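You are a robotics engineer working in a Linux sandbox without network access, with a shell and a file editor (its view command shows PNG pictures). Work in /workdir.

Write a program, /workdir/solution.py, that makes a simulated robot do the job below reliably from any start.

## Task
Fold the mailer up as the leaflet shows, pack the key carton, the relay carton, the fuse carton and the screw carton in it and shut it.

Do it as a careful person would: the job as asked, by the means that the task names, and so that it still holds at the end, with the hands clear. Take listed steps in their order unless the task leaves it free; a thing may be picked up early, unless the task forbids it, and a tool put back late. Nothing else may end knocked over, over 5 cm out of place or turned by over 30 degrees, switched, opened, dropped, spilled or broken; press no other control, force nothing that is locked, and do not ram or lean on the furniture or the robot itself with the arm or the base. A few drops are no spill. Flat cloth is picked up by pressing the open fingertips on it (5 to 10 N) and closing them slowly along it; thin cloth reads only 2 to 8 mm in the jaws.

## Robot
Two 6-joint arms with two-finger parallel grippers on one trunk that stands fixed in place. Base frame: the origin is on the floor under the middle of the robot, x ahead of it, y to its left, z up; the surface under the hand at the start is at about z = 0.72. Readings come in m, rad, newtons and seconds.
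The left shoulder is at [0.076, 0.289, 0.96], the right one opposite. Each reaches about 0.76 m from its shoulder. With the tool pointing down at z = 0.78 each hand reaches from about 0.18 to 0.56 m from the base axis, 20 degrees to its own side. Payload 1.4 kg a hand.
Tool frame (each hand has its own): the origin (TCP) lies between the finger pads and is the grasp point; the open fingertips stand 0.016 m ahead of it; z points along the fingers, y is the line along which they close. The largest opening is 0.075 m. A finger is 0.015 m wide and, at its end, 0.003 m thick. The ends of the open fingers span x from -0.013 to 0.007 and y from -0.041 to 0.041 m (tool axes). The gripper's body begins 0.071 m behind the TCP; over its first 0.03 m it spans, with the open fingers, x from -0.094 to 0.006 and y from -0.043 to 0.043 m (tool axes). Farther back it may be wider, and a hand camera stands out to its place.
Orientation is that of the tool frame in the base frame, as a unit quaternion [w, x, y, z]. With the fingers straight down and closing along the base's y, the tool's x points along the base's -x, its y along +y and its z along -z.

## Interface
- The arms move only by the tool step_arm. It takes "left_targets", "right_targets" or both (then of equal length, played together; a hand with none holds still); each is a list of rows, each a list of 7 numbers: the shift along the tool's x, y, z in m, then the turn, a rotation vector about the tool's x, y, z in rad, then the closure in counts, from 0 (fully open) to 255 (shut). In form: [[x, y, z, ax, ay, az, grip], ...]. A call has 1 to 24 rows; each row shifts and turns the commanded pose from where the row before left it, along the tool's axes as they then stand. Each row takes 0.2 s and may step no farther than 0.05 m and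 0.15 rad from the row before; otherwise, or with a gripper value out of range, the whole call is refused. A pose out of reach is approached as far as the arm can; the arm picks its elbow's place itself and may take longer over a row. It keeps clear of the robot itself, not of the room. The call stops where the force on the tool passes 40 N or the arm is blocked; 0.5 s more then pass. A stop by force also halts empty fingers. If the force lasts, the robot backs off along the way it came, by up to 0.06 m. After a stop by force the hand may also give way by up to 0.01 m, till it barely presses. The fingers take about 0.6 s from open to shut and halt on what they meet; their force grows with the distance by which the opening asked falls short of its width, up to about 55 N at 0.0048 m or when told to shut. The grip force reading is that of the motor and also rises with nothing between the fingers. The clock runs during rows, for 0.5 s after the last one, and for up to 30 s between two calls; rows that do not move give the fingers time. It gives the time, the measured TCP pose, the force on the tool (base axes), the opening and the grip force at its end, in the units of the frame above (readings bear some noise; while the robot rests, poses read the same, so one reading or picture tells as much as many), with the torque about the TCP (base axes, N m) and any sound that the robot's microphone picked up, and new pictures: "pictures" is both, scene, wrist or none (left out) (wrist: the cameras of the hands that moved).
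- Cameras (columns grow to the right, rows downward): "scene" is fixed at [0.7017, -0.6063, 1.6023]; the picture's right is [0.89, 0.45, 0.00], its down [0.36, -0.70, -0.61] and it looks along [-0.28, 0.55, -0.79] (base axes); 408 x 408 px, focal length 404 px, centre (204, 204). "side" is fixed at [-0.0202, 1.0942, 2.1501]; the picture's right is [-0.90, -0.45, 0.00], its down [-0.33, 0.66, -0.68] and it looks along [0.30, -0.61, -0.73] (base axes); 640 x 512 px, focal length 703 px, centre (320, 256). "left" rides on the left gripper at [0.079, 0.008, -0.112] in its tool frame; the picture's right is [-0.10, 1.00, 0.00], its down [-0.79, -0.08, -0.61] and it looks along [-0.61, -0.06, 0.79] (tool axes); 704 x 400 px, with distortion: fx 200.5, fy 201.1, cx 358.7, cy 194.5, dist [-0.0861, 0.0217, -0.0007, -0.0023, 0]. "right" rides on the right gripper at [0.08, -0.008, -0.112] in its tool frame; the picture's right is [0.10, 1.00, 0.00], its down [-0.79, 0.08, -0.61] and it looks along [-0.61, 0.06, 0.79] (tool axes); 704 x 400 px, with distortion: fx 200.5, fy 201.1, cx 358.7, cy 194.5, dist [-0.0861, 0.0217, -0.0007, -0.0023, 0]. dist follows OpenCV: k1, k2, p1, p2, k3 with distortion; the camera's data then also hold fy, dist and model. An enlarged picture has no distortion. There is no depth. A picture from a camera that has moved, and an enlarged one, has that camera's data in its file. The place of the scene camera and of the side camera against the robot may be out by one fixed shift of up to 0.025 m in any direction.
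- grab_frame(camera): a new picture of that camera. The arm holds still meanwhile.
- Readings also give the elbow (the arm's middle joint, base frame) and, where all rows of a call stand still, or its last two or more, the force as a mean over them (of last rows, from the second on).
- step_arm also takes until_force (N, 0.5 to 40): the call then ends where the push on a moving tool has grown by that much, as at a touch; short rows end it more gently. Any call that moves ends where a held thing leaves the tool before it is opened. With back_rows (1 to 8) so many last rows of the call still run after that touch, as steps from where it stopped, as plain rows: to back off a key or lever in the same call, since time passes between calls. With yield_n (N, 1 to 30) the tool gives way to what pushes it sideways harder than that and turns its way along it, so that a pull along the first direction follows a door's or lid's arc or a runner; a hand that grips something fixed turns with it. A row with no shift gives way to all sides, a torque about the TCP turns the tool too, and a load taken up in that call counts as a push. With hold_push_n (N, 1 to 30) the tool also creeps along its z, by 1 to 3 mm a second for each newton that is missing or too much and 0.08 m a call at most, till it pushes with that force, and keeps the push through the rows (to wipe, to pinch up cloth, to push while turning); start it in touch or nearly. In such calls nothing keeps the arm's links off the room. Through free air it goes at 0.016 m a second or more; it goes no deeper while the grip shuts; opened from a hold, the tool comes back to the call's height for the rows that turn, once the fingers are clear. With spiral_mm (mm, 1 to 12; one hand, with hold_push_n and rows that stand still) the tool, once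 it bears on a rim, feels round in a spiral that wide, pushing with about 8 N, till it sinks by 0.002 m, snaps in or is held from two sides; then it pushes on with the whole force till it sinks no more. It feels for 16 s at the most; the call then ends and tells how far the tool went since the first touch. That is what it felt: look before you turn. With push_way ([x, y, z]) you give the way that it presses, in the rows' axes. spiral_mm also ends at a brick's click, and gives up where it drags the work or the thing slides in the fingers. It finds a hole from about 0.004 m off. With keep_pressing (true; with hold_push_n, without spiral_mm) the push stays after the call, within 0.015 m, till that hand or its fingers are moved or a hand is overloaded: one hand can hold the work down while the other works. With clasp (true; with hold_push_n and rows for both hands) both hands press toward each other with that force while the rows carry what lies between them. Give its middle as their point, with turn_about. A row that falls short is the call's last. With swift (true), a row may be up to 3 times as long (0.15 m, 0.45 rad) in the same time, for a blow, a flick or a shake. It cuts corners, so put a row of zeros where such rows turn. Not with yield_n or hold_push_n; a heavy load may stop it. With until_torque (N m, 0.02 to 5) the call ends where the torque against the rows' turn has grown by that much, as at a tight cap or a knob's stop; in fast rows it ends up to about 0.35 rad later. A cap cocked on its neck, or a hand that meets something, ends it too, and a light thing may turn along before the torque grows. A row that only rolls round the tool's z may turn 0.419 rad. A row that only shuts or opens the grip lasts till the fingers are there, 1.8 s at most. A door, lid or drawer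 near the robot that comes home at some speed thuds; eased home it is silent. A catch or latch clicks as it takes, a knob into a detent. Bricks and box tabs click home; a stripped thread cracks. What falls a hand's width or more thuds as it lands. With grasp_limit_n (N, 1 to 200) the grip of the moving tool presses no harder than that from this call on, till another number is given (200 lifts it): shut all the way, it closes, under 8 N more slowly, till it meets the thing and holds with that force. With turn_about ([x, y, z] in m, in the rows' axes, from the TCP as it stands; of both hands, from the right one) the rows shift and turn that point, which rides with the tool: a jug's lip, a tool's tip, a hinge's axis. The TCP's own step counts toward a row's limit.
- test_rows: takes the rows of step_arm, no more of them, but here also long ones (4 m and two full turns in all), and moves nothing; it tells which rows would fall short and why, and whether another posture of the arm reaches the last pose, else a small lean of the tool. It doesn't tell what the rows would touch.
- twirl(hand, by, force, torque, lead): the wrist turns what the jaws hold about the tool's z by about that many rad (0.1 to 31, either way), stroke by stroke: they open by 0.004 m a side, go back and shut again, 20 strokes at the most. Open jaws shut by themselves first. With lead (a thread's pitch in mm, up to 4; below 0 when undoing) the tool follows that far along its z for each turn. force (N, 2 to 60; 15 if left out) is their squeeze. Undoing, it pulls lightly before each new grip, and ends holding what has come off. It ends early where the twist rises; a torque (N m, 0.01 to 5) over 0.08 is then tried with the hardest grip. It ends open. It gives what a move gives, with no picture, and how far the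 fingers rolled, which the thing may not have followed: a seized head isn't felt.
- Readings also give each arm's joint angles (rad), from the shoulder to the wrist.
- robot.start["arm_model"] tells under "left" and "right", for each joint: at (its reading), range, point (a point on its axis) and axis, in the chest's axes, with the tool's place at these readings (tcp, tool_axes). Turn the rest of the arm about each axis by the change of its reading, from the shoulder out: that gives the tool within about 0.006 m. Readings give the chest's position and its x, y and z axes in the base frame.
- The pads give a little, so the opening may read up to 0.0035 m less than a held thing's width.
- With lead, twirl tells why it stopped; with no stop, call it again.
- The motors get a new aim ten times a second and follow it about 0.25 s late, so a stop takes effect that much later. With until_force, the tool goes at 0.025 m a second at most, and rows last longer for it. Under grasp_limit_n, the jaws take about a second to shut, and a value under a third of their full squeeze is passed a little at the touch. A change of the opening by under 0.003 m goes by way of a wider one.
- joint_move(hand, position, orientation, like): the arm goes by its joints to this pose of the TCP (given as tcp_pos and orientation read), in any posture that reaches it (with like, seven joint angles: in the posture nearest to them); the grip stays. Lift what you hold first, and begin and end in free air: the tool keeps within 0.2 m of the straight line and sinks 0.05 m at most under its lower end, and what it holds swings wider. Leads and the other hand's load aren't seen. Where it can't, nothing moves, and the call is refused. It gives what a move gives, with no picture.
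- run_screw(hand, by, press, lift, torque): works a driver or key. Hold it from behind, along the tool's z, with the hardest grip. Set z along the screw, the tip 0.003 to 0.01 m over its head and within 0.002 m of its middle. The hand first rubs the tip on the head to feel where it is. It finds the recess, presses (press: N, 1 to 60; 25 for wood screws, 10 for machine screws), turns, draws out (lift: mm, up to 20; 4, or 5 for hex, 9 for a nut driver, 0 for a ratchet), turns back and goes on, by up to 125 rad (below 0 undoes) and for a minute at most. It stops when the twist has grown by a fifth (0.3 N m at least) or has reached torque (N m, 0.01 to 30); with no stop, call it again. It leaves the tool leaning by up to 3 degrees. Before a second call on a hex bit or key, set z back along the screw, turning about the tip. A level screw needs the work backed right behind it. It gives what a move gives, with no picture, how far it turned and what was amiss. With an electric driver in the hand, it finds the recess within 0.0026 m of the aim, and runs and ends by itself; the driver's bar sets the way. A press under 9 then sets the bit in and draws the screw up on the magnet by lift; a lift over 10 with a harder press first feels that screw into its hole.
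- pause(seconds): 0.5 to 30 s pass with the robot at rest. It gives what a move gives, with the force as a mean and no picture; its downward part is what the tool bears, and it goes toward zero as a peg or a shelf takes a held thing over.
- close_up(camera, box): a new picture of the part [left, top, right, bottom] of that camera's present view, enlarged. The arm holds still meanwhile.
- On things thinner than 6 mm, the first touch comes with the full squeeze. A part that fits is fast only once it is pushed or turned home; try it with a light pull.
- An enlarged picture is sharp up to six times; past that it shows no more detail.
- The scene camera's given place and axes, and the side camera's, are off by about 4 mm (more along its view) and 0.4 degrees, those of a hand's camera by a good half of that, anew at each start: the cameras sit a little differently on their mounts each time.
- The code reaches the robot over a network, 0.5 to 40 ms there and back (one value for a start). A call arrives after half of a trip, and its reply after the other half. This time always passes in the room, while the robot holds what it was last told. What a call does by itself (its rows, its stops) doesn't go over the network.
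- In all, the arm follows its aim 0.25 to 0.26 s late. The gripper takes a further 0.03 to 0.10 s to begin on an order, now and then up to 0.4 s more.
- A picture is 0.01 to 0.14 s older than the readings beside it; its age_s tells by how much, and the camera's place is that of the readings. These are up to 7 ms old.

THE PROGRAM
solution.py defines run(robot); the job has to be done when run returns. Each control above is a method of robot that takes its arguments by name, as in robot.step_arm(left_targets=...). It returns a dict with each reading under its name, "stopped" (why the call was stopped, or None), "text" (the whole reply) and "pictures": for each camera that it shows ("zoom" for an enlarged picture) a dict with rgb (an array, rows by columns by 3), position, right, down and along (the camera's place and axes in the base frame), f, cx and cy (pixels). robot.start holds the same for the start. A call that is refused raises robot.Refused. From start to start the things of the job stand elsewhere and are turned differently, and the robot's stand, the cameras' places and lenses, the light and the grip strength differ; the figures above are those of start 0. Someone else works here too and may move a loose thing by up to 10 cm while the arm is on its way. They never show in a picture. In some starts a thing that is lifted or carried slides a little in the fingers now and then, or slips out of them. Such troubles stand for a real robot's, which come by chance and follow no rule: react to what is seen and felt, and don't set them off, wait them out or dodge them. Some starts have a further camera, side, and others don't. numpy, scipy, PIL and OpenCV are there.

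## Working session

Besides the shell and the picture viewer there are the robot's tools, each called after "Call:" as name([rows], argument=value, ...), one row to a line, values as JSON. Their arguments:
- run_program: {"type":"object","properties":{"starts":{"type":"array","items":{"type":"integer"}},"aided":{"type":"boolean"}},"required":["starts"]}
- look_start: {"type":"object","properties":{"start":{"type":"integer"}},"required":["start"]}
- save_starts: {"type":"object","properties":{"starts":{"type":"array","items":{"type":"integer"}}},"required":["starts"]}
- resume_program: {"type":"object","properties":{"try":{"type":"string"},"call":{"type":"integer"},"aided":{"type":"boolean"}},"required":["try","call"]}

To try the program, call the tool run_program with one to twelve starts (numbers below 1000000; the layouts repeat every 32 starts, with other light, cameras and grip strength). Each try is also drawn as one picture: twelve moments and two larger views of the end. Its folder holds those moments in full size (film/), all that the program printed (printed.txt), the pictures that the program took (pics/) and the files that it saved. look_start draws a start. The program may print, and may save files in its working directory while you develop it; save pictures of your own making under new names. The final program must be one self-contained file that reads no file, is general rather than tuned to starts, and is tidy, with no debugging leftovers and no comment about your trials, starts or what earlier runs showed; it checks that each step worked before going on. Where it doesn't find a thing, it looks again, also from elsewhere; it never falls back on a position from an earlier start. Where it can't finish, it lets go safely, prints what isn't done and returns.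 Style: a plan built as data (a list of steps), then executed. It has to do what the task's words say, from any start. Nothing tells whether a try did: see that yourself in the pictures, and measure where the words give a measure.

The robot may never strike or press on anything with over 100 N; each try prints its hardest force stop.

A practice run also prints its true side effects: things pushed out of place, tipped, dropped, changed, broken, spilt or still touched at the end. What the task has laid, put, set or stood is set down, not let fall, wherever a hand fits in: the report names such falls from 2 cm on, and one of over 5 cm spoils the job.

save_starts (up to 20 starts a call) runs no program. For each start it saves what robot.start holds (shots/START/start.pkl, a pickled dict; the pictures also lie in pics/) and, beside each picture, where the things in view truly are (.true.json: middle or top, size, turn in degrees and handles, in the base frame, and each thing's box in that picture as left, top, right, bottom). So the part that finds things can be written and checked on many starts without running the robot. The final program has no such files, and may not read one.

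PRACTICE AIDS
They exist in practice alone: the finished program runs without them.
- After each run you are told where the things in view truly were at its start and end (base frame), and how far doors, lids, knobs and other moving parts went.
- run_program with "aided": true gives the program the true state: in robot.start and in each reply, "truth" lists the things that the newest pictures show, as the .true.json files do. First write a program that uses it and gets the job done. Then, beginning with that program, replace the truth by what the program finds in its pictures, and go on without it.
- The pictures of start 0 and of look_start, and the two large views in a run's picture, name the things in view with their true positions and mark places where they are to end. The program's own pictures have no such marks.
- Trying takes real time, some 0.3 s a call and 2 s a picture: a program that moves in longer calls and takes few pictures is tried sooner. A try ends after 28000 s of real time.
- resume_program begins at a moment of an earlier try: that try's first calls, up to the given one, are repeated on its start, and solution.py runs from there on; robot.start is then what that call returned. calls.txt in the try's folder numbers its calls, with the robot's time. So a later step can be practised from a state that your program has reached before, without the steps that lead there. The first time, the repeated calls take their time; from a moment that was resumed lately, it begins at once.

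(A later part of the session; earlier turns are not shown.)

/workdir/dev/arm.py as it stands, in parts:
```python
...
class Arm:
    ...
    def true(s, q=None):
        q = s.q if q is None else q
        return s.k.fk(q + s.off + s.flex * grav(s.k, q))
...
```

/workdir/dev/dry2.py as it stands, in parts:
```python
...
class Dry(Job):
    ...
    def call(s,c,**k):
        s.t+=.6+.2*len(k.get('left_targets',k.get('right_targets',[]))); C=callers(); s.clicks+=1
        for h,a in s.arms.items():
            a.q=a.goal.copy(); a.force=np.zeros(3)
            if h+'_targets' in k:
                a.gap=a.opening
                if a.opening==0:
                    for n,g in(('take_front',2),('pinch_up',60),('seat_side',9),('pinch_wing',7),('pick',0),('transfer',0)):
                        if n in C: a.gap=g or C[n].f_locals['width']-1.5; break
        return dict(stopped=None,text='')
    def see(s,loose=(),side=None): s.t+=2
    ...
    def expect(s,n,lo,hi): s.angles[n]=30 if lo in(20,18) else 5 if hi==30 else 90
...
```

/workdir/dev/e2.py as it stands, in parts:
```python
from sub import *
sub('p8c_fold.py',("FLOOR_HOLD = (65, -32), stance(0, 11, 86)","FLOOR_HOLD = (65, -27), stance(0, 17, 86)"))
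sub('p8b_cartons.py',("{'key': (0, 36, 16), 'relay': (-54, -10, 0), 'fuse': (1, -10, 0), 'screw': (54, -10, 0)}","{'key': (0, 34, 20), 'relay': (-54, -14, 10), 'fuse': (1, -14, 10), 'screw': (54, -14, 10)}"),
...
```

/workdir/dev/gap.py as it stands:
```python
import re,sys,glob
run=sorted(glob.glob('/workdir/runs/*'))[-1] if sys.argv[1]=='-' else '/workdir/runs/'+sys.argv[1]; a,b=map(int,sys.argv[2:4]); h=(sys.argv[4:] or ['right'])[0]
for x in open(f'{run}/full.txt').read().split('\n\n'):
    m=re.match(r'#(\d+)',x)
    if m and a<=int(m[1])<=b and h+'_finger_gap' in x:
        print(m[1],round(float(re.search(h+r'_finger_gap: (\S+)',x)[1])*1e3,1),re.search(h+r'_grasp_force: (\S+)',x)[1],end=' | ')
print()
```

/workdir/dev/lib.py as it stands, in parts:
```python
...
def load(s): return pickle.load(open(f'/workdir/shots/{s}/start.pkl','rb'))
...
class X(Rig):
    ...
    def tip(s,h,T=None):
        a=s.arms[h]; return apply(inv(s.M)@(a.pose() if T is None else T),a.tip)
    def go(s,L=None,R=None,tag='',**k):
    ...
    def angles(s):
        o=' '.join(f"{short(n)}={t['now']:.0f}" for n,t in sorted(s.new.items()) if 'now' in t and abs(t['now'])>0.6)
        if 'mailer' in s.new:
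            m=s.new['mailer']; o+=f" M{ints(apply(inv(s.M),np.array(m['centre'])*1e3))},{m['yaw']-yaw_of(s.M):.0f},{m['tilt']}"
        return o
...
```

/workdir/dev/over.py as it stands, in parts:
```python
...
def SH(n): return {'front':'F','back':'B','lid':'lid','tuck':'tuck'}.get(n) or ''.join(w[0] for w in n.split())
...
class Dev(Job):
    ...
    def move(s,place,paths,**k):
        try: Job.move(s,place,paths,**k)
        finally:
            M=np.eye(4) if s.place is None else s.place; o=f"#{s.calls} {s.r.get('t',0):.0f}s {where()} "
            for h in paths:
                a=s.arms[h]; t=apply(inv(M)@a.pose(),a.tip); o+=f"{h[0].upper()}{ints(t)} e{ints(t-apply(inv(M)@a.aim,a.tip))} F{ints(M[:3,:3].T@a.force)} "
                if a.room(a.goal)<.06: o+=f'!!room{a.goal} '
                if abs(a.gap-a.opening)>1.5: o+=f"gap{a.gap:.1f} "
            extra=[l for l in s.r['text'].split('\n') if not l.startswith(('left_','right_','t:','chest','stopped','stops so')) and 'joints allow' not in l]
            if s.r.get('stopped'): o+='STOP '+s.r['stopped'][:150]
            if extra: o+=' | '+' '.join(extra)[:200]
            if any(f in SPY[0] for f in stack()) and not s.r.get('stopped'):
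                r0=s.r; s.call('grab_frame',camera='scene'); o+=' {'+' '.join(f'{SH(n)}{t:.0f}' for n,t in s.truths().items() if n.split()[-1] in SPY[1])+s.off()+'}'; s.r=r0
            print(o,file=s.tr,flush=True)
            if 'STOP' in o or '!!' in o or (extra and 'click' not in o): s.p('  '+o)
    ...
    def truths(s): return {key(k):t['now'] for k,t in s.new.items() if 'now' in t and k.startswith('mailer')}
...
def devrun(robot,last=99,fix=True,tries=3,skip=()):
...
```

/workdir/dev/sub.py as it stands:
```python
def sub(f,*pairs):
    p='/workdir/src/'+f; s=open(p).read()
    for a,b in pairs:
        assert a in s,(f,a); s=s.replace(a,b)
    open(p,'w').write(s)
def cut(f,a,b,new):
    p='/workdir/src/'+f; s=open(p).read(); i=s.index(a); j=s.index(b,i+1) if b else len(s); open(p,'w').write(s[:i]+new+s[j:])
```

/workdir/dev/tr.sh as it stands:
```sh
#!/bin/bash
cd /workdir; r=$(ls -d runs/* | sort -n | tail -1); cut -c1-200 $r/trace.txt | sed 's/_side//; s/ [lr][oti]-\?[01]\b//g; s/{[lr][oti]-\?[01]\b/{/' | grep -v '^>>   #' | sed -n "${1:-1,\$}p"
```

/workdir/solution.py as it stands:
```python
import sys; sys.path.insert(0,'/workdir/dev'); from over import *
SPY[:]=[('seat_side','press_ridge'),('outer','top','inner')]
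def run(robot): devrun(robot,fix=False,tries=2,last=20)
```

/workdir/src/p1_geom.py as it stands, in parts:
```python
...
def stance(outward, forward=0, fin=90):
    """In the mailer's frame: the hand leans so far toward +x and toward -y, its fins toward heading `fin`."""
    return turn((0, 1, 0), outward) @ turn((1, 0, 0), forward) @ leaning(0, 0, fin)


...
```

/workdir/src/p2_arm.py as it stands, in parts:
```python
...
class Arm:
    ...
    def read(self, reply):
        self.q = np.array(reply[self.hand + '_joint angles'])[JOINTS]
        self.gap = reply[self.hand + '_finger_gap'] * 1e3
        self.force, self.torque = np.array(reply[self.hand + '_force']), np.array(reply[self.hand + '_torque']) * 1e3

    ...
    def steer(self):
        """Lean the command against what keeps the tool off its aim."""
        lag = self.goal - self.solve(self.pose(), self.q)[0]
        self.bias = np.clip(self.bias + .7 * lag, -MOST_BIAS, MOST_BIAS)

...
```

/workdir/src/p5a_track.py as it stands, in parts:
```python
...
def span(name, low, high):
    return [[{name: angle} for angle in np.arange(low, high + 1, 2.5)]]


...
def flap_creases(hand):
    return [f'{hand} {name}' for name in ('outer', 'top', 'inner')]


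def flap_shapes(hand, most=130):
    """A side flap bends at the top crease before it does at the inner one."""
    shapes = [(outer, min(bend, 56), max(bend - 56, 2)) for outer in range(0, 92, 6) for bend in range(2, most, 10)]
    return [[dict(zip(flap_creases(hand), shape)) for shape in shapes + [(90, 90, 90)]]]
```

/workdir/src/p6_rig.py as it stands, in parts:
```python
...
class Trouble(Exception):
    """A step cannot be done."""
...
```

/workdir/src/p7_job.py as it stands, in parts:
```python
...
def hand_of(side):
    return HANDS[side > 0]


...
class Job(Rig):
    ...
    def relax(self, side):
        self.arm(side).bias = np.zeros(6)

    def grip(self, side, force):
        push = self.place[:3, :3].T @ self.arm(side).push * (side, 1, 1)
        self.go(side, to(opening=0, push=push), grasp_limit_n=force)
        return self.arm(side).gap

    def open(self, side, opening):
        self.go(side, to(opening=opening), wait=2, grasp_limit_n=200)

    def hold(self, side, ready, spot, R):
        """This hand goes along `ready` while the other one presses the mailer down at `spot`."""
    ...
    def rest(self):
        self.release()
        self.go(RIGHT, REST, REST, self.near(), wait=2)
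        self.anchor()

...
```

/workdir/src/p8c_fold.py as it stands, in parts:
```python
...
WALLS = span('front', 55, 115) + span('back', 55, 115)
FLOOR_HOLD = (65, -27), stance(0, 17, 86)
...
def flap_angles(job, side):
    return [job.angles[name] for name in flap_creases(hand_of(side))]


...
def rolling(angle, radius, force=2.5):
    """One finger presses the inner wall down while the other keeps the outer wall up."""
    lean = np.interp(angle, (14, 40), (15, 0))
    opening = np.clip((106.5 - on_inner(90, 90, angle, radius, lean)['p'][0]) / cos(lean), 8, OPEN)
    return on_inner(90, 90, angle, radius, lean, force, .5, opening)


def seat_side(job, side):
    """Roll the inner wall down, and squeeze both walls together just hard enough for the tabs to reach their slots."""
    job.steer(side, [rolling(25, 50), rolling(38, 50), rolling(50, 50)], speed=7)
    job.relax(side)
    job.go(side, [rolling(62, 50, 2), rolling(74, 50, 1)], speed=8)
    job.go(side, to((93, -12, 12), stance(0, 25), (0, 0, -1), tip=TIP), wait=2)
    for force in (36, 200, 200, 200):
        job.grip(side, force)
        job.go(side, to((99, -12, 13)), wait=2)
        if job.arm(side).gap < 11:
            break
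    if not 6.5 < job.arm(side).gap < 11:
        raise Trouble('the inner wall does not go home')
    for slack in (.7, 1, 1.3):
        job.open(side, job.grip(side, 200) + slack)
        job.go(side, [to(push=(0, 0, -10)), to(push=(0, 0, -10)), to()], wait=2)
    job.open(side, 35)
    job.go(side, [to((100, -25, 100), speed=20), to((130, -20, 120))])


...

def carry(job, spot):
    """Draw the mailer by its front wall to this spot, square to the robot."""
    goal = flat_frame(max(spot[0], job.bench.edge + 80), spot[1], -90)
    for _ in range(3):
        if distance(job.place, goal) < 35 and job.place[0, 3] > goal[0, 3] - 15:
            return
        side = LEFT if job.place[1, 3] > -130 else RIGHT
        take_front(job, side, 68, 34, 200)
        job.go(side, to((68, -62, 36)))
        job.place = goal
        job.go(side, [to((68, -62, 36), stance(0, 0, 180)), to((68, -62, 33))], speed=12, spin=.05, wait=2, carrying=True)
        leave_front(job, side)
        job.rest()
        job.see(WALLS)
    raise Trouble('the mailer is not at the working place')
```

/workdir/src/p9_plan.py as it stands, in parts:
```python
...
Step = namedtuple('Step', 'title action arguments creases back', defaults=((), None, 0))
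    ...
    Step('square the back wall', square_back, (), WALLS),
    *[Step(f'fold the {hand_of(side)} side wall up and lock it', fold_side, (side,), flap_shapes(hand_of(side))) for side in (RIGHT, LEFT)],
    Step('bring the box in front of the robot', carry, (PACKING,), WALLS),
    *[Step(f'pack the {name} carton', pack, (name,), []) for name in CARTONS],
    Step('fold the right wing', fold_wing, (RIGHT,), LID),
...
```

```bash
cd /workdir; dev/tr.sh | grep "seat:2[5][6-9]\|seat:26\|ridge\|see\|FAIL" | sed 's/ lo3[0-9]//; s/ d\[.*}/}/'; python3 dev/gap.py - 212 240
```

```text
>>   see#194 0.65/267 mv[-5,0],0.5 d[-14,2],1.7 F88 B88 
#214 455s seat:257 R[97,-8,17] e[4,4,5] F[4,-2,12] gap16.7  {ri98 ro90 rt73}
#216 456s seat:258 R[103,-9,17] e[4,3,4] F[0,1,1] gap8.9  {ro90 ri109 rt71}
#218 457s seat:264 R[102,-10,17] e[3,2,4] F[0,1,1] gap8.4  {ro90 ri109 rt71}
#220 458s seat:264 R[102,-11,16] e[3,1,3] F[0,0,0]  {ro90 ri110 rt70}
#222 460s seat:265 R[102,-15,14] e[3,-3,1] F[-1,2,0] gap12.7  {ro90 ri110 rt69}
#224 461s seat:264 R[102,-16,14] e[3,-4,1] F[0,-1,1] gap8.6  {ro90 ri110 rt70}
#226 463s seat:264 R[103,-16,14] e[4,-4,1] F[0,1,0]  {ro90 ri110 rt70}
#228 465s seat:265 R[101,-19,13] e[2,-7,0] F[1,0,0]  {ro90 ri109 rt69}
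#230 466s seat:264 R[102,-19,12] e[3,-7,-1] F[1,-1,-1] gap8.3  {ro90 ri110 rt70}
#232 467s seat:264 R[102,-18,13] e[3,-6,0] F[0,0,0]  {ro90 ri110 rt70}
#234 470s seat:265 R[101,-20,11] e[2,-8,-2] F[0,0,-2]  {ro90 ri110 rt69}
#236 471s seat:266 R[101,-18,12] e[2,-6,-1] F[1,0,-1]  {ro90 ri110 rt69}
#238 473s seat:267 R[130,-23,121] e[0,-3,1] F[-1,0,-2]  {lo34 rt69 ri110 ro90}
>>   see#243 0.70/643 mv[4,1],-0.1 d[-10,3],1.5 F87 B87 ro91 [rt69] [ri109]
#244 483s press_ridge:274 R[96,-7,89] e[-2,-5,-1] F[1,-1,0]  {rt69 ri109 ro90}
#246 486s press_ridge:276 R[97,-7,68] e[-1,-5,2] F[2,-1,23]  {rt70 ri109 ro90}
#248 488s press_ridge:277 R[95,-7,73] e[-3,-5,-1] F[1,-1,-1]  {rt70 ri109 ro90}
#250 490s press_ridge:276 R[96,-7,68] e[0,-5,2] F[2,0,23]  {rt70 ri109 ro90}
#252 492s press_ridge:277 R[94,-6,74] e[-1,-4,0] F[0,1,-1]  {rt70 ri109 ro90}
#254 493s press_ridge:278 R[95,-4,109] e[-3,-2,-1] F[0,0,-2]  {rt70 ri109 ro90}
>> 19 fold(1,) #194-256 FAIL the tabs did not click
>>   see#265 0.72/686 mv[-1,0],0.1 d[-11,3],1.7 ro93(90) rt83(70) BAD ri92(109) BAD 
>>   see#268 0.72/672 mv[0,0],0.0 d[-11,4],1.7 F87 B87 ro92 [rt70] [ri109]
#269 512s press_ridge:274 R[98,-7,89] e[0,-5,-1] F[1,-2,1]  {rt70 ri109 ro90}
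#271 515s press_ridge:276 R[99,-8,68] e[1,-6,2] F[2,0,23]  {rt70 ri109 ro90}
#273 517s press_ridge:277 R[98,-9,72] e[0,-7,-2] F[0,-1,-1]  {rt70 ri109 ro90}
#275 520s press_ridge:276 R[95,-7,68] e[0,-5,2] F[2,0,23]  {rt70 ri108 ro90}
#277 522s press_ridge:277 R[95,-8,72] e[-1,-6,-2] F[1,0,-1]  {rt70 ri109 ro90}
#279 523s press_ridge:278 R[96,-6,110] e[-2,-4,0] F[-1,1,-1]  {rt70 ri109 ro90}
>> 19 fold(1,) #265-281 FAIL the tabs did not click
>>   see#290 0.72/674 mv[1,-1],0.0 d[-11,3],1.7 ro92(90) rt83(70) BAD ri92(109) BAD 
212 25.8 7.6 | 214 16.7 18.8 | 216 8.9 30.4 | 218 8.4 57.6 | 220 9.1 24.3 | 222 12.7 0.2 | 224 8.6 57.8 | 226 8.7 21.6 | 228 10.3 3.8 | 230 8.3 57.2 | 232 8.7 22.1 | 234 10.3 3.6 | 236 35.2 0.1 | 238 35.2 0.0 | 240 35.2 0.0 | 
```

```bash
cd /workdir; grep -h -B9 -A4 "click" runs/065_start28/log.txt | cut -c1-210 | head -50; grep -h -B8 -A3 "click" runs/076_start60/trace.txt | cut -c1-170 | head -30; python3 - <<'E'
import pickle,glob,json
f=glob.glob('/workdir/shots/0/pics/*scene*.true.json')+glob.glob('/workdir/shots/0/*.true.json')
t=json.load(open(f[0])); 
for x in (t if isinstance(t,list) else t.get('things',t)):
    if 'mailer' in str(x)[:40]: print(str(x)[:260])
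E
```

```text
#169 away L[-220,-20,120] e[0,0,0] F[1,1,0] R[129,-22,120] e[-1,-2,0] F[-1,0,-1] 
#170 over R[94,-11,66] e[-2,-6,-1] F[0,-2,5]  | heard: click, click
    h0 B=89 F=86 liw=1 rfe=90 riw=99 rlw=-2 row=90 rwt=81 M[-3,0,1],1,0
#172 press R[94,-10,67] e[-2,-5,1] F[-1,1,11] 
    h008 B=89 F=86 liw=1 rfe=90 riw=99 rlw=-2 row=90 rwt=81 M[-3,0,1],1,0
#174 press R[93,-9,65] e[-3,-4,-1] F[1,0,16] 
#243 512s roll_side:218 R[66,-12,26] e[3,0,-2] F[-1,-1,2] 
#244 513s roll_side:220 R[77,-10,22] e[-4,2,5] F[-2,-2,6] 
#245 514s seat_side:228 R[88,-10,21] e[-5,2,7] F[1,-2,9] 
#246 516s seat_side:229 R[95,-10,21] e[2,2,7] F[1,-2,12] gap8.7 
#247 517s seat_side:231 R[98,-9,21] e[-1,3,6] F[-1,0,3] gap8.4 
#248 518s seat_side:236 R[97,-9,21] e[-2,3,6] F[-1,-1,4] gap8.9 
#249 519s seat_side:241 R[96,-9,21] e[-3,3,2] F[-2,2,6] gap9.0 
#250 520s seat_side:241 R[96,-11,19] e[-3,1,1] F[-2,1,9] gap9.0 
#251 522s seat_side:241 R[96,-15,7] e[-3,-3,-10] F[-3,4,6] gap9.4  | heard: click, click
#252 523s seat_side:242 R[98,-15,7] e[-1,-3,-2] F[0,-1,3] gap9.3 
#253 525s seat_side:243 R[98,-14,7] e[-1,-2,-2] F[0,-1,1] 
#254 527s seat_side:244 R[130,-20,118] e[0,0,-2] F[1,0,-1] 
{'name': 'mailer', 'centre': [0.413, -0.1, 0.721], 'size': [0.206, 0.123, 0.003], 'yaw': -116.0, 'tilt': 0, 'foot_top_z': [0.72, 0.723], 'box': [153, 206, 245, 279]}
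{'name': 'mailer inside', 'top': [0.417, -0.102, 0.723], 'size': [0.162, 0.096], 'yaw': -116.0}
{'name': 'mailer right outer wall', 'centre': [0.354, -0.222, 0.721], 'moves': 'turns', 'axis': [-0.9, 0.44, 0.0], 'pivot': [0.368, -0.193, 0.721], 'now': 0.0, 'shut_open': [90.0, 0.0], 'box': [131, 244, 180, 294]}
{'name': 'mailer right wall top', 'centre': [0.338, -0.253, 0.721], 'moves': 'turns', 'axis': [-0.9, 0.44, 0.0], 'pivot': [0.34, -0.25, 0.721], 'now': 0.0, 'shut_open': [90.0, 0.0], 'box': [130, 257, 157, 293]}
{'name': 'mailer left front ear', 'centre': [0.387, 0.054, 0.721], 'handles': [[0.401, 0.072, 0.721]], 'moves': 'turns', 'axis': [0.9, -0.44, 0.0], 'pivot': [0.373, 0.031, 0.721], 'now': -0.0, 'shut_open': [90.0, 0.0], 'box': [203, 187, 230, 206]}
{'name': 'mailer right front ear', 'centre': [0.275, -0.174, 0.721], 'handles': [[0.269, -0.196, 0.721]], 'moves': 'turns', 'axis': [-0.9, 0.44, 0.0], 'pivot': [0.285, -0.149, 0.721], 'now': -0.0, 'shut_open': [90.0, 0.0], 'box': [126, 228, 153, 253]}
{'name': 'mailer right inner wall', 'centre': [0.323, -0.284, 0.721], 'handles': [[0.313, -0.304, 0.721]], 'moves': 'turns', 'axis': [-0.9, 0.44, 0.0], 'pivot': [0.337, -0.256, 0.721], 'now': 0.0, 'shut_open': [90.0, 0.0], 'box': [108, 259, 155, 307]}
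{'name': 'mailer right back ear', 'centre': [0.439, -0.255, 0.721], 'handles': [[0.426, -0.273, 0.721]], 'moves': 'turns', 'axis': [-0.9, 0.44, 0.0], 'pivot': [0.453, -0.231, 0.721], 'now': 0.0, 'shut_open': [90.0, 0.0], 'box': [163, 279, 195, 305]}
{'name': 'mailer front wall', 'centre': [0.33, -0.059, 0.721], 'moves': 'turns', 'axis': [0.44, 0.9, 0.0], 'pivot': [0.358, -0.073, 0.721], 'now': 0.0, 'shut_open': [90.0, 0.0], 'box': [141, 193, 215, 243]}
{'name': 'mailer left outer wall', 'centre': [0.473, 0.021, 0.721], 'moves': 'turns', 'axis': [0.9, -0.44, 0.0], 'pivot': [0.459, -0.008, 0.721], 'now': 0.0, 'shut_open': [90.0, 0.0], 'box': [217, 195, 264, 236]}
{'name': 'mailer left wall top', 'centre': [0.488, 0.052, 0.721], 'moves': 'turns', 'axis': [0.9, -0.44, 0.0], 'pivot': [0.487, 0.049, 0.721], 'now': 0.0, 'shut_open': [90.0, 0.0], 'box': [235, 195, 264, 223]}
{'name': 'mailer back wall', 'centre': [0.497, -0.142, 0.721], 'moves': 'turns', 'axis': [-0.44, -0.9, 0.0], 'pivot': [0.469, -0.128, 0.721], 'now': -0.0, 'shut_open': [90.0, 0.0], 'box': [181, 237, 260, 298]}
```

```bash
cd /workdir; python3 dev/gap.py 076_start60 245 253; cd dev; python3 - <<'E'
from sub import *
sub('p8c_fold.py',("""    for slack in (.7, 1, 1.3):
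        job.open(side, job.grip(side, 200) + slack)
        job.go(side, [to(push=(0, 0, -10)), to(push=(0, 0, -10)), to()], wait=2)
    job.open(side, 35)
""","""    clicks = job.clicks
    for lean in (0, -4, -8):
        job.open(side, 12)
        job.go(side, to((99, -12, 22), stance(0, 25)), speed=5)
        job.open(side, 8)
        for force in (8, 14, 19, 24):
            job.go(side, to(R=stance(lean, 25), push=(0, 0, -force)), wait=2)
            if job.clicks > clicks or job.tip(side)[2] < 10:
                break
        job.go(side, to((99, -12, job.tip(side)[2])))
        if job.clicks > clicks:
            break
    job.open(side, 35)
"""))
s=open('over.py').read()
s=s.replace("f'{SH(n)}{t:.0f}' for n,t in s.truths().items() if n.split()[-1] in SPY[1])","f'{SH(n)}{t:.1f}' for n,t in s.truths().items() if n.split()[-1] in SPY[1] and abs(t)>2)")
open('over.py','w').write(s)
E
cd ..; sed -i 's/tries=2/tries=1/' solution.py
```

```text
245 26.2 4.5 | 246 8.7 50.8 | 247 8.4 49.7 | 248 8.9 9.1 | 249 9.0 10.2 | 250 9.0 9.8 | 251 9.4 5.1 | 252 9.3 4.7 | 253 35.3 0.0 | 
```

Call:
resume_program(try="085_start67", call=185, aided=true)

```text
start 67: the program ran to its end; ended at 560 s after 137 calls; force stops 0; side effects: none; picture: runs/090_start67/film.png
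truly, at the start (base frame, m): mailer middle [0.421, -0.014, 0.721], turned -101.0 degrees; key carton middle [0.454, 0.414, 0.728], turned 159.0 degrees; mailer inside top [0.424, -0.014, 0.723], turned -101.0 degrees; relay carton middle [0.42, 0.281, 0.73], turned -128.0 degrees; fuse carton middle [0.438, -0.319, 0.728], turned 115.0 degrees; screw carton middle [0.549, -0.362, 0.728], turned -89.0 degrees; mailer left front ear middle [0.355, 0.129, 0.721], turned to -0.0 degrees (shut 90.0, open 0.0); mailer right front ear middle [0.306, -0.121, 0.721], turned to -0.0 degrees (shut 90.0, open 0.0); mailer right outer wall middle [0.395, -0.146, 0.721], turned to 0.0 degrees (shut 90.0, open 0.0); mailer right wall top middle [0.388, -0.18, 0.721], turned to 0.0 degrees (shut 90.0, open 0.0); mailer right inner wall middle [0.382, -0.214, 0.721], turned to 0.0 degrees (shut 90.0, open 0.0); mailer left outer wall middle [0.446, 0.119, 0.721], turned to 0.0 degrees (shut 90.0, open 0.0); mailer left wall top middle [0.453, 0.153, 0.721], turned to 0.0 degrees (shut 90.0, open 0.0); mailer front wall middle [0.329, 0.004, 0.721], turned to 0.0 degrees (shut 90.0, open 0.0); mailer left inner wall middle [0.459, 0.187, 0.721], turned to 0.0 degrees (shut 90.0, open 0.0); mailer right back ear middle [0.486, -0.156, 0.721], turned to 0.0 degrees (shut 90.0, open 0.0)
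truly, at the end (base frame, m): mailer middle [0.394, -0.078, 0.721], turned -92.0 degrees; key carton middle [0.454, 0.414, 0.728], turned 159.0 degrees; mailer inside top [0.398, -0.078, 0.723], turned -92.0 degrees; relay carton middle [0.444, 0.288, 0.73], turned -46.0 degrees; fuse carton middle [0.466, -0.398, 0.728], turned 178.0 degrees; screw carton middle [0.34, -0.47, 0.728], turned 42.0 degrees; mailer right lid wing middle [0.453, -0.196, 0.845], turned to -1.4 degrees (shut 90.0, open 0.0); mailer left wall top middle [0.397, 0.022, 0.784], turned to 91.7 degrees (shut 90.0, open 0.0); mailer right wall top middle [0.39, -0.178, 0.784], turned to 92.4 degrees (shut 90.0, open 0.0); mailer left lid wing middle [0.461, 0.035, 0.845], turned to 0.0 degrees (shut 90.0, open 0.0); mailer left front ear middle [0.363, 0.023, 0.752], turned to 89.5 degrees (shut 90.0, open 0.0); mailer left outer wall middle [0.398, 0.025, 0.753], turned to 89.6 degrees (shut 90.0, open 0.0); mailer right outer wall middle [0.389, -0.181, 0.753], turned to 89.6 degrees (shut 90.0, open 0.0); mailer left inner wall middle [0.397, 0.018, 0.753], turned to 87.6 degrees (shut 90.0, open 0.0); mailer right inner wall middle [0.39, -0.174, 0.753], turned to 86.9 degrees (shut 90.0, open 0.0); mailer right back ear middle [0.424, -0.179, 0.752], turned to 89.5 degrees (shut 90.0, open 0.0)
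truly, parts that move: mailer left front ear turns from 90 (shut) to 0 (open) degrees: -0 at the start, -0 to 99.5 on the way, 89.5 at the end; mailer right front ear turns from 90 (shut) to 0 (open) degrees: -0 at the start, -0 to 96.8 on the way, 89.5 at the end; mailer right outer wall turns from 90 (shut) to 0 (open) degrees: 0 at the start, 0 to 90.4 on the way, 89.6 at the end; mailer right wall top turns from 90 (shut) to 0 (open) degrees: 0 at the start, 0 to 99 on the way, 92.4 at the end; mailer right inner wall turns from 90 (shut) to 0 (open) degrees: 0 at the start, 0 to 109.7 on the way, 86.9 at the end; mailer left outer wall turns from 90 (shut) to 0 (open) degrees: 0 at the start, 0 to 90.4 on the way, 89.6 at the end; mailer left wall top turns from 90 (shut) to 0 (open) degrees: 0 at the start, 0 to 98.6 on the way, 91.7 at the end; mailer front wall turns from 90 (shut) to 0 (open) degrees: 0 at the start, 0 to 88.9 on the way, 88.8 at the end
```

```bash
cd /workdir; dev/tr.sh | grep "seat:2[5][6-9]\|seat:2[67]\|ridge\|see\|FAIL" | sed 's/ lo3[0-9.]*//; s/ d\[.*}/}/'; python3 dev/gap.py - 212 240
```

```text
>>   see#194 0.65/266 mv[-4,0],0.4 d[-14,2],1.7 F88 B88 
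#215 456s seat:257 R[94,-7,22] e[1,5,10] F[5,-6,18] gap22.0  {ri75.9 ro90.4 rt87.4}
#217 457s seat:258 R[97,-7,23] e[-2,5,10] F[3,-1,8] gap14.9  {ri98.8 ro90.4 rt72.5}
#219 458s seat:257 R[101,-7,22] e[2,5,9] F[1,-2,7] gap8.7  {ri109.7 ro90.0 rt70.4}
#221 459s seat:258 R[101,-7,22] e[2,5,9] F[2,-1,7] gap8.7  {ri109.7 ro90.0 rt70.4}
#223 460s seat:265 R[101,-10,19] e[2,2,6] F[0,0,2]  {ro89.9 ri109.3 rt69.4}
#225 461s seat:266 R[102,-12,20] e[3,0,-2] F[0,0,-1]  {ro89.9 ri109.3 rt69.3}
#227 463s seat:267 R[101,-12,20] e[2,0,-2] F[0,1,0]  {ri109.2 ro90.0 rt70.9}
#229 464s seat:269 R[102,-13,20] e[3,-1,-2] F[0,1,1]  {ri109.1 ro90.0 rt71.0}
#231 466s seat:269 R[102,-12,20] e[3,0,-2] F[0,0,10]  {ri106.2 ro89.8 rt74.0}
#233 467s seat:269 R[101,-11,21] e[2,1,-1] F[0,2,11]  {ri104.9 ro89.8 rt75.4}
#235 468s seat:269 R[101,-12,20] e[2,0,-2] F[0,2,17]  | heard: click, click {ro90.0 ri99.7 rt80.6}
#237 470s seat:272 R[102,-12,19] e[3,0,-1] F[2,-3,5]  {ro90.0 ri99.7 rt80.6}
#239 471s seat:275 R[101,-11,19] e[2,1,-1] F[0,-1,1]  {ro89.6 ri98.7 rt80.6}
#241 474s seat:276 R[130,-19,121] e[0,1,1] F[0,0,0]  {lo33.6 rt80.6 ro89.6 ri98.7}
>>   see#248 0.71/668 mv[4,1],-0.2 d[-10,3],1.4 F87 B87 ro91 [rt81] [ri99]
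#249 484s press_ridge:283 R[97,-4,89] e[-1,-2,-1] F[1,-1,0]  {rt80.6 ri98.7 ro89.6}
#251 487s press_ridge:285 R[97,-4,66] e[-1,-2,0] F[0,-1,23]  {rt93.9 ro90.4 ri86.5}
#253 489s press_ridge:286 R[96,-3,73] e[-2,-1,-1] F[0,1,-1]  {rt92.7 ro89.5 ri86.6}
#255 492s press_ridge:285 R[96,-3,67] e[1,-1,1] F[1,0,21]  {rt94.0 ro90.4 ri86.4}
#257 494s press_ridge:286 R[97,-4,72] e[1,-2,-2] F[0,0,-1]  {rt92.8 ro89.5 ri86.5}
#259 495s press_ridge:287 R[98,-2,111] e[0,0,1] F[0,0,-1]  {rt92.8 ro89.5 ri86.5}
#282 522s seat:257 L[-91,-7,22] e[2,5,10] F[-5,-4,14] gap20.8  {li82.2 lo90.4 lt83.0 ri86.9 ro89.6 rt92.5}
#284 523s seat:258 L[-99,-8,22] e[0,4,9] F[0,-1,5] gap8.8  {li110.8 lo90.0 lt69.3 ri86.9 ro89.6 rt92.5}
#286 524s seat:265 L[-98,-8,21] e[1,4,8] F[0,0,1]  {li107.9 lo89.8 lt69.6 ri86.9 ro89.6 rt92.5}
#288 525s seat:266 L[-98,-8,22] e[1,4,0] F[1,0,-1]  {li107.9 lo89.8 lt69.6 ri86.9 ro89.6 rt92.5}
#290 526s seat:267 L[-98,-8,22] e[1,4,0] F[0,0,0]  {li109.9 lo90.0 lt70.1 ri86.9 ro89.6 rt92.5}
#292 528s seat:269 L[-99,-11,20] e[0,1,-2] F[0,1,5]  {li109.9 lo90.0 lt70.2 ri86.9 ro89.6 rt92.5}
#294 529s seat:269 L[-98,-10,20] e[1,2,-2] F[0,0,9]  {li105.1 lo89.8 lt75.1 ri86.9 ro89.6 rt92.5}
#296 530s seat:269 L[-97,-9,20] e[2,3,-2] F[2,2,14]  | heard: click, click {li99.6 lo89.7 lt80.7 ri86.9 ro89.6 rt92.5}
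#298 532s seat:272 L[-99,-9,20] e[0,3,0] F[-1,-2,2]  {li99.6 lo89.7 lt80.7 ri86.9 ro89.6 rt92.5}
#300 534s seat:275 L[-99,-10,19] e[0,2,-1] F[-1,-1,0]  {lo89.6 li98.5 lt80.7 ri86.9 ro89.6 rt92.5}
#302 536s seat:276 L[-130,-21,118] e[0,-1,-2] F[1,1,0]  {ri86.9 ro89.6 rt92.4 lt80.7 lo89.6 li98.5}
>>   see#309 0.74/711 mv[-2,1],-0.1 d[-11,3],1.4 F89 B88 lo93(90) [lt81] [li98]
#310 547s press_ridge:283 L[-101,-4,88] e[-3,-2,-2] F[-1,-1,0]  {lt80.7 li98.5 lo89.6 rt92.4}
#312 550s press_ridge:285 L[-101,-5,66] e[-3,-3,0] F[1,0,22]  {lt80.8 li98.5 lo89.7 rt92.4}
#314 552s press_ridge:286 L[-101,-5,71] e[-3,-3,-3] F[0,0,-1]  {lt80.8 li98.4 lo89.6 rt92.4}
#316 554s press_ridge:285 L[-95,-6,65] e[0,-4,-1] F[-1,0,20]  {lt92.9 lo90.1 li87.6 rt92.4}
#318 556s press_ridge:286 L[-95,-5,74] e[0,-3,0] F[1,3,-2]  {lt91.7 lo89.6 li87.6 rt92.4}
#320 557s press_ridge:287 L[-98,-4,108] e[0,-2,-2] F[0,0,0]  {lt91.7 lo89.6 li87.6 rt92.4 ro89.6}
213 25.9 5.7 | 215 22.0 30.9 | 217 14.9 30.9 | 219 8.7 49.9 | 221 8.7 50.5 | 223 12.4 0.0 | 225 12.4 0.0 | 227 9.1 12.5 | 229 9.1 12.3 | 231 9.1 12.7 | 233 9.1 12.3 | 235 9.2 12.7 | 237 9.2 12.7 | 239 35.2 0.0 | 
```

```bash
cd /workdir/dev; python3 - <<'E'
from sub import *
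cut('p8c_fold.py',"def seat_side(job, side):","def carry(",'''def roll_side(job, side):
    job.steer(side, [rolling(25, 50), rolling(38, 50), rolling(50, 50)], speed=7)
    job.relax(side)
    job.go(side, [rolling(62, 50, 2), rolling(74, 50, 1)], speed=8)
    job.go(side, to((93, -12, 12), stance(0, 25), (0, 0, -1), tip=TIP), wait=2)


def lock_side(job, side):
    """Squeeze both walls together till the tabs are over their slots; then, gripping lightly, push down till they click."""
    for force in (36, 200, 200, 200):
        job.grip(side, force)
        job.go(side, to((99, -12, 13)), wait=2)
        if job.arm(side).gap < 11:
            break
    if not 6.5 < job.arm(side).gap < 11:
        raise Trouble('the inner wall does not go home')
    for lean in (0, -3, -6):
        job.open(side, 12)
        job.go(side, to((99, -12, 22), stance(0, 25)), speed=5)
        job.open(side, 8)
        for force in (13, 19, 24):
            job.go(side, to(R=stance(lean, 25), push=(0, 0, -force)), wait=2)
            if job.clicks or job.tip(side)[2] < 10:
                break
        job.go(side, to((99, -12, job.tip(side)[2])))
        if job.clicks:
            break
    job.open(side, 35)
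    job.go(side, [to((100, -25, 100), speed=20), to((130, -20, 120))])


def fold_side(job, side):
    outer, top, inner = flap_angles(job, side)
    if outer < 82:
        job.clicks = 0
        (raise_side if top + inner < 66 else stand_side)(job, side)
        roll_side(job, side)
        lock_side(job, side)
    elif not job.clicks:
        job.hold(side, [to((130, -20, 120), stance(0, 25), opening=40, tip=TIP), to((99, -25, 90)), to((99, -12, 20), speed=12)], *FLOOR_HOLD)
        lock_side(job, side)
    job.rest()
    if not job.clicks:
        raise Trouble('the tabs did not click')
    job.angles.update(dict.fromkeys(flap_creases(hand_of(side)), 90))
    job.see(WALLS + span(f'{hand_of(side)} outer', 30, 100))
    job.expect(f'{hand_of(side)} outer', 82, 98)


def press_ridge(job, side):
    """Press on a side wall, so that its tabs go right home and its top lies level."""
    def ridge(x, z, force=0, **more):
        return to((x, -2, z), stance(0, 12, 35), (0, 0, -force), opening=0, tip=(3, 0, 16), **more)
    job.go(side, [to((110, -10, 110), stance(0, 15, 45), opening=0, tip=TIP), ridge(98, 90)])
    for x in (98, 95.5):
        job.go(side, [ridge(x, 74, speed=8), ridge(x, 67, 2, speed=3), ridge(x, 66, 18)], wait=3)
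        job.go(side, [ridge(x, 67), ridge(x, 74)])
    job.go(side, ridge(98, 110))
    job.rest()
    job.see(WALLS)


''')
sub('p9_plan.py',("""    *[Step(f'fold the {hand_of(side)} side wall up and lock it', fold_side, (side,), flap_shapes(hand_of(side))) for side in (RIGHT, LEFT)],
""","""    *[Step(f'fold the {hand_of(side)} side wall up and lock it', fold_side, (side,), flap_shapes(hand_of(side))) for side in (RIGHT, LEFT)],
    *[Step(f'press the {hand_of(side)} side wall home', press_ridge, (side,), WALLS) for side in (RIGHT, LEFT)],
"""))
s=open('dry2.py').read()
s=s.replace("('seat_side',9)","('lock_side',9)")
open('dry2.py','w').write(s)
E
cd ..; cat > solution.py <<'E'
import sys; sys.path.insert(0,'/workdir/dev'); from over import *
def run(robot): devrun(robot,fix=False,tries=3)
E
cd dev; python3 dry2.py 32 "[3,28]"
```

```text
3 edge268 st[356,-70] r[420,320] f[480,-380] s[500,-460] t=789 cpu7
28 edge166 st[395,-70] k[300,280] r[520,260] f[480,-380] s[320,-440] t=781 cpu7
```

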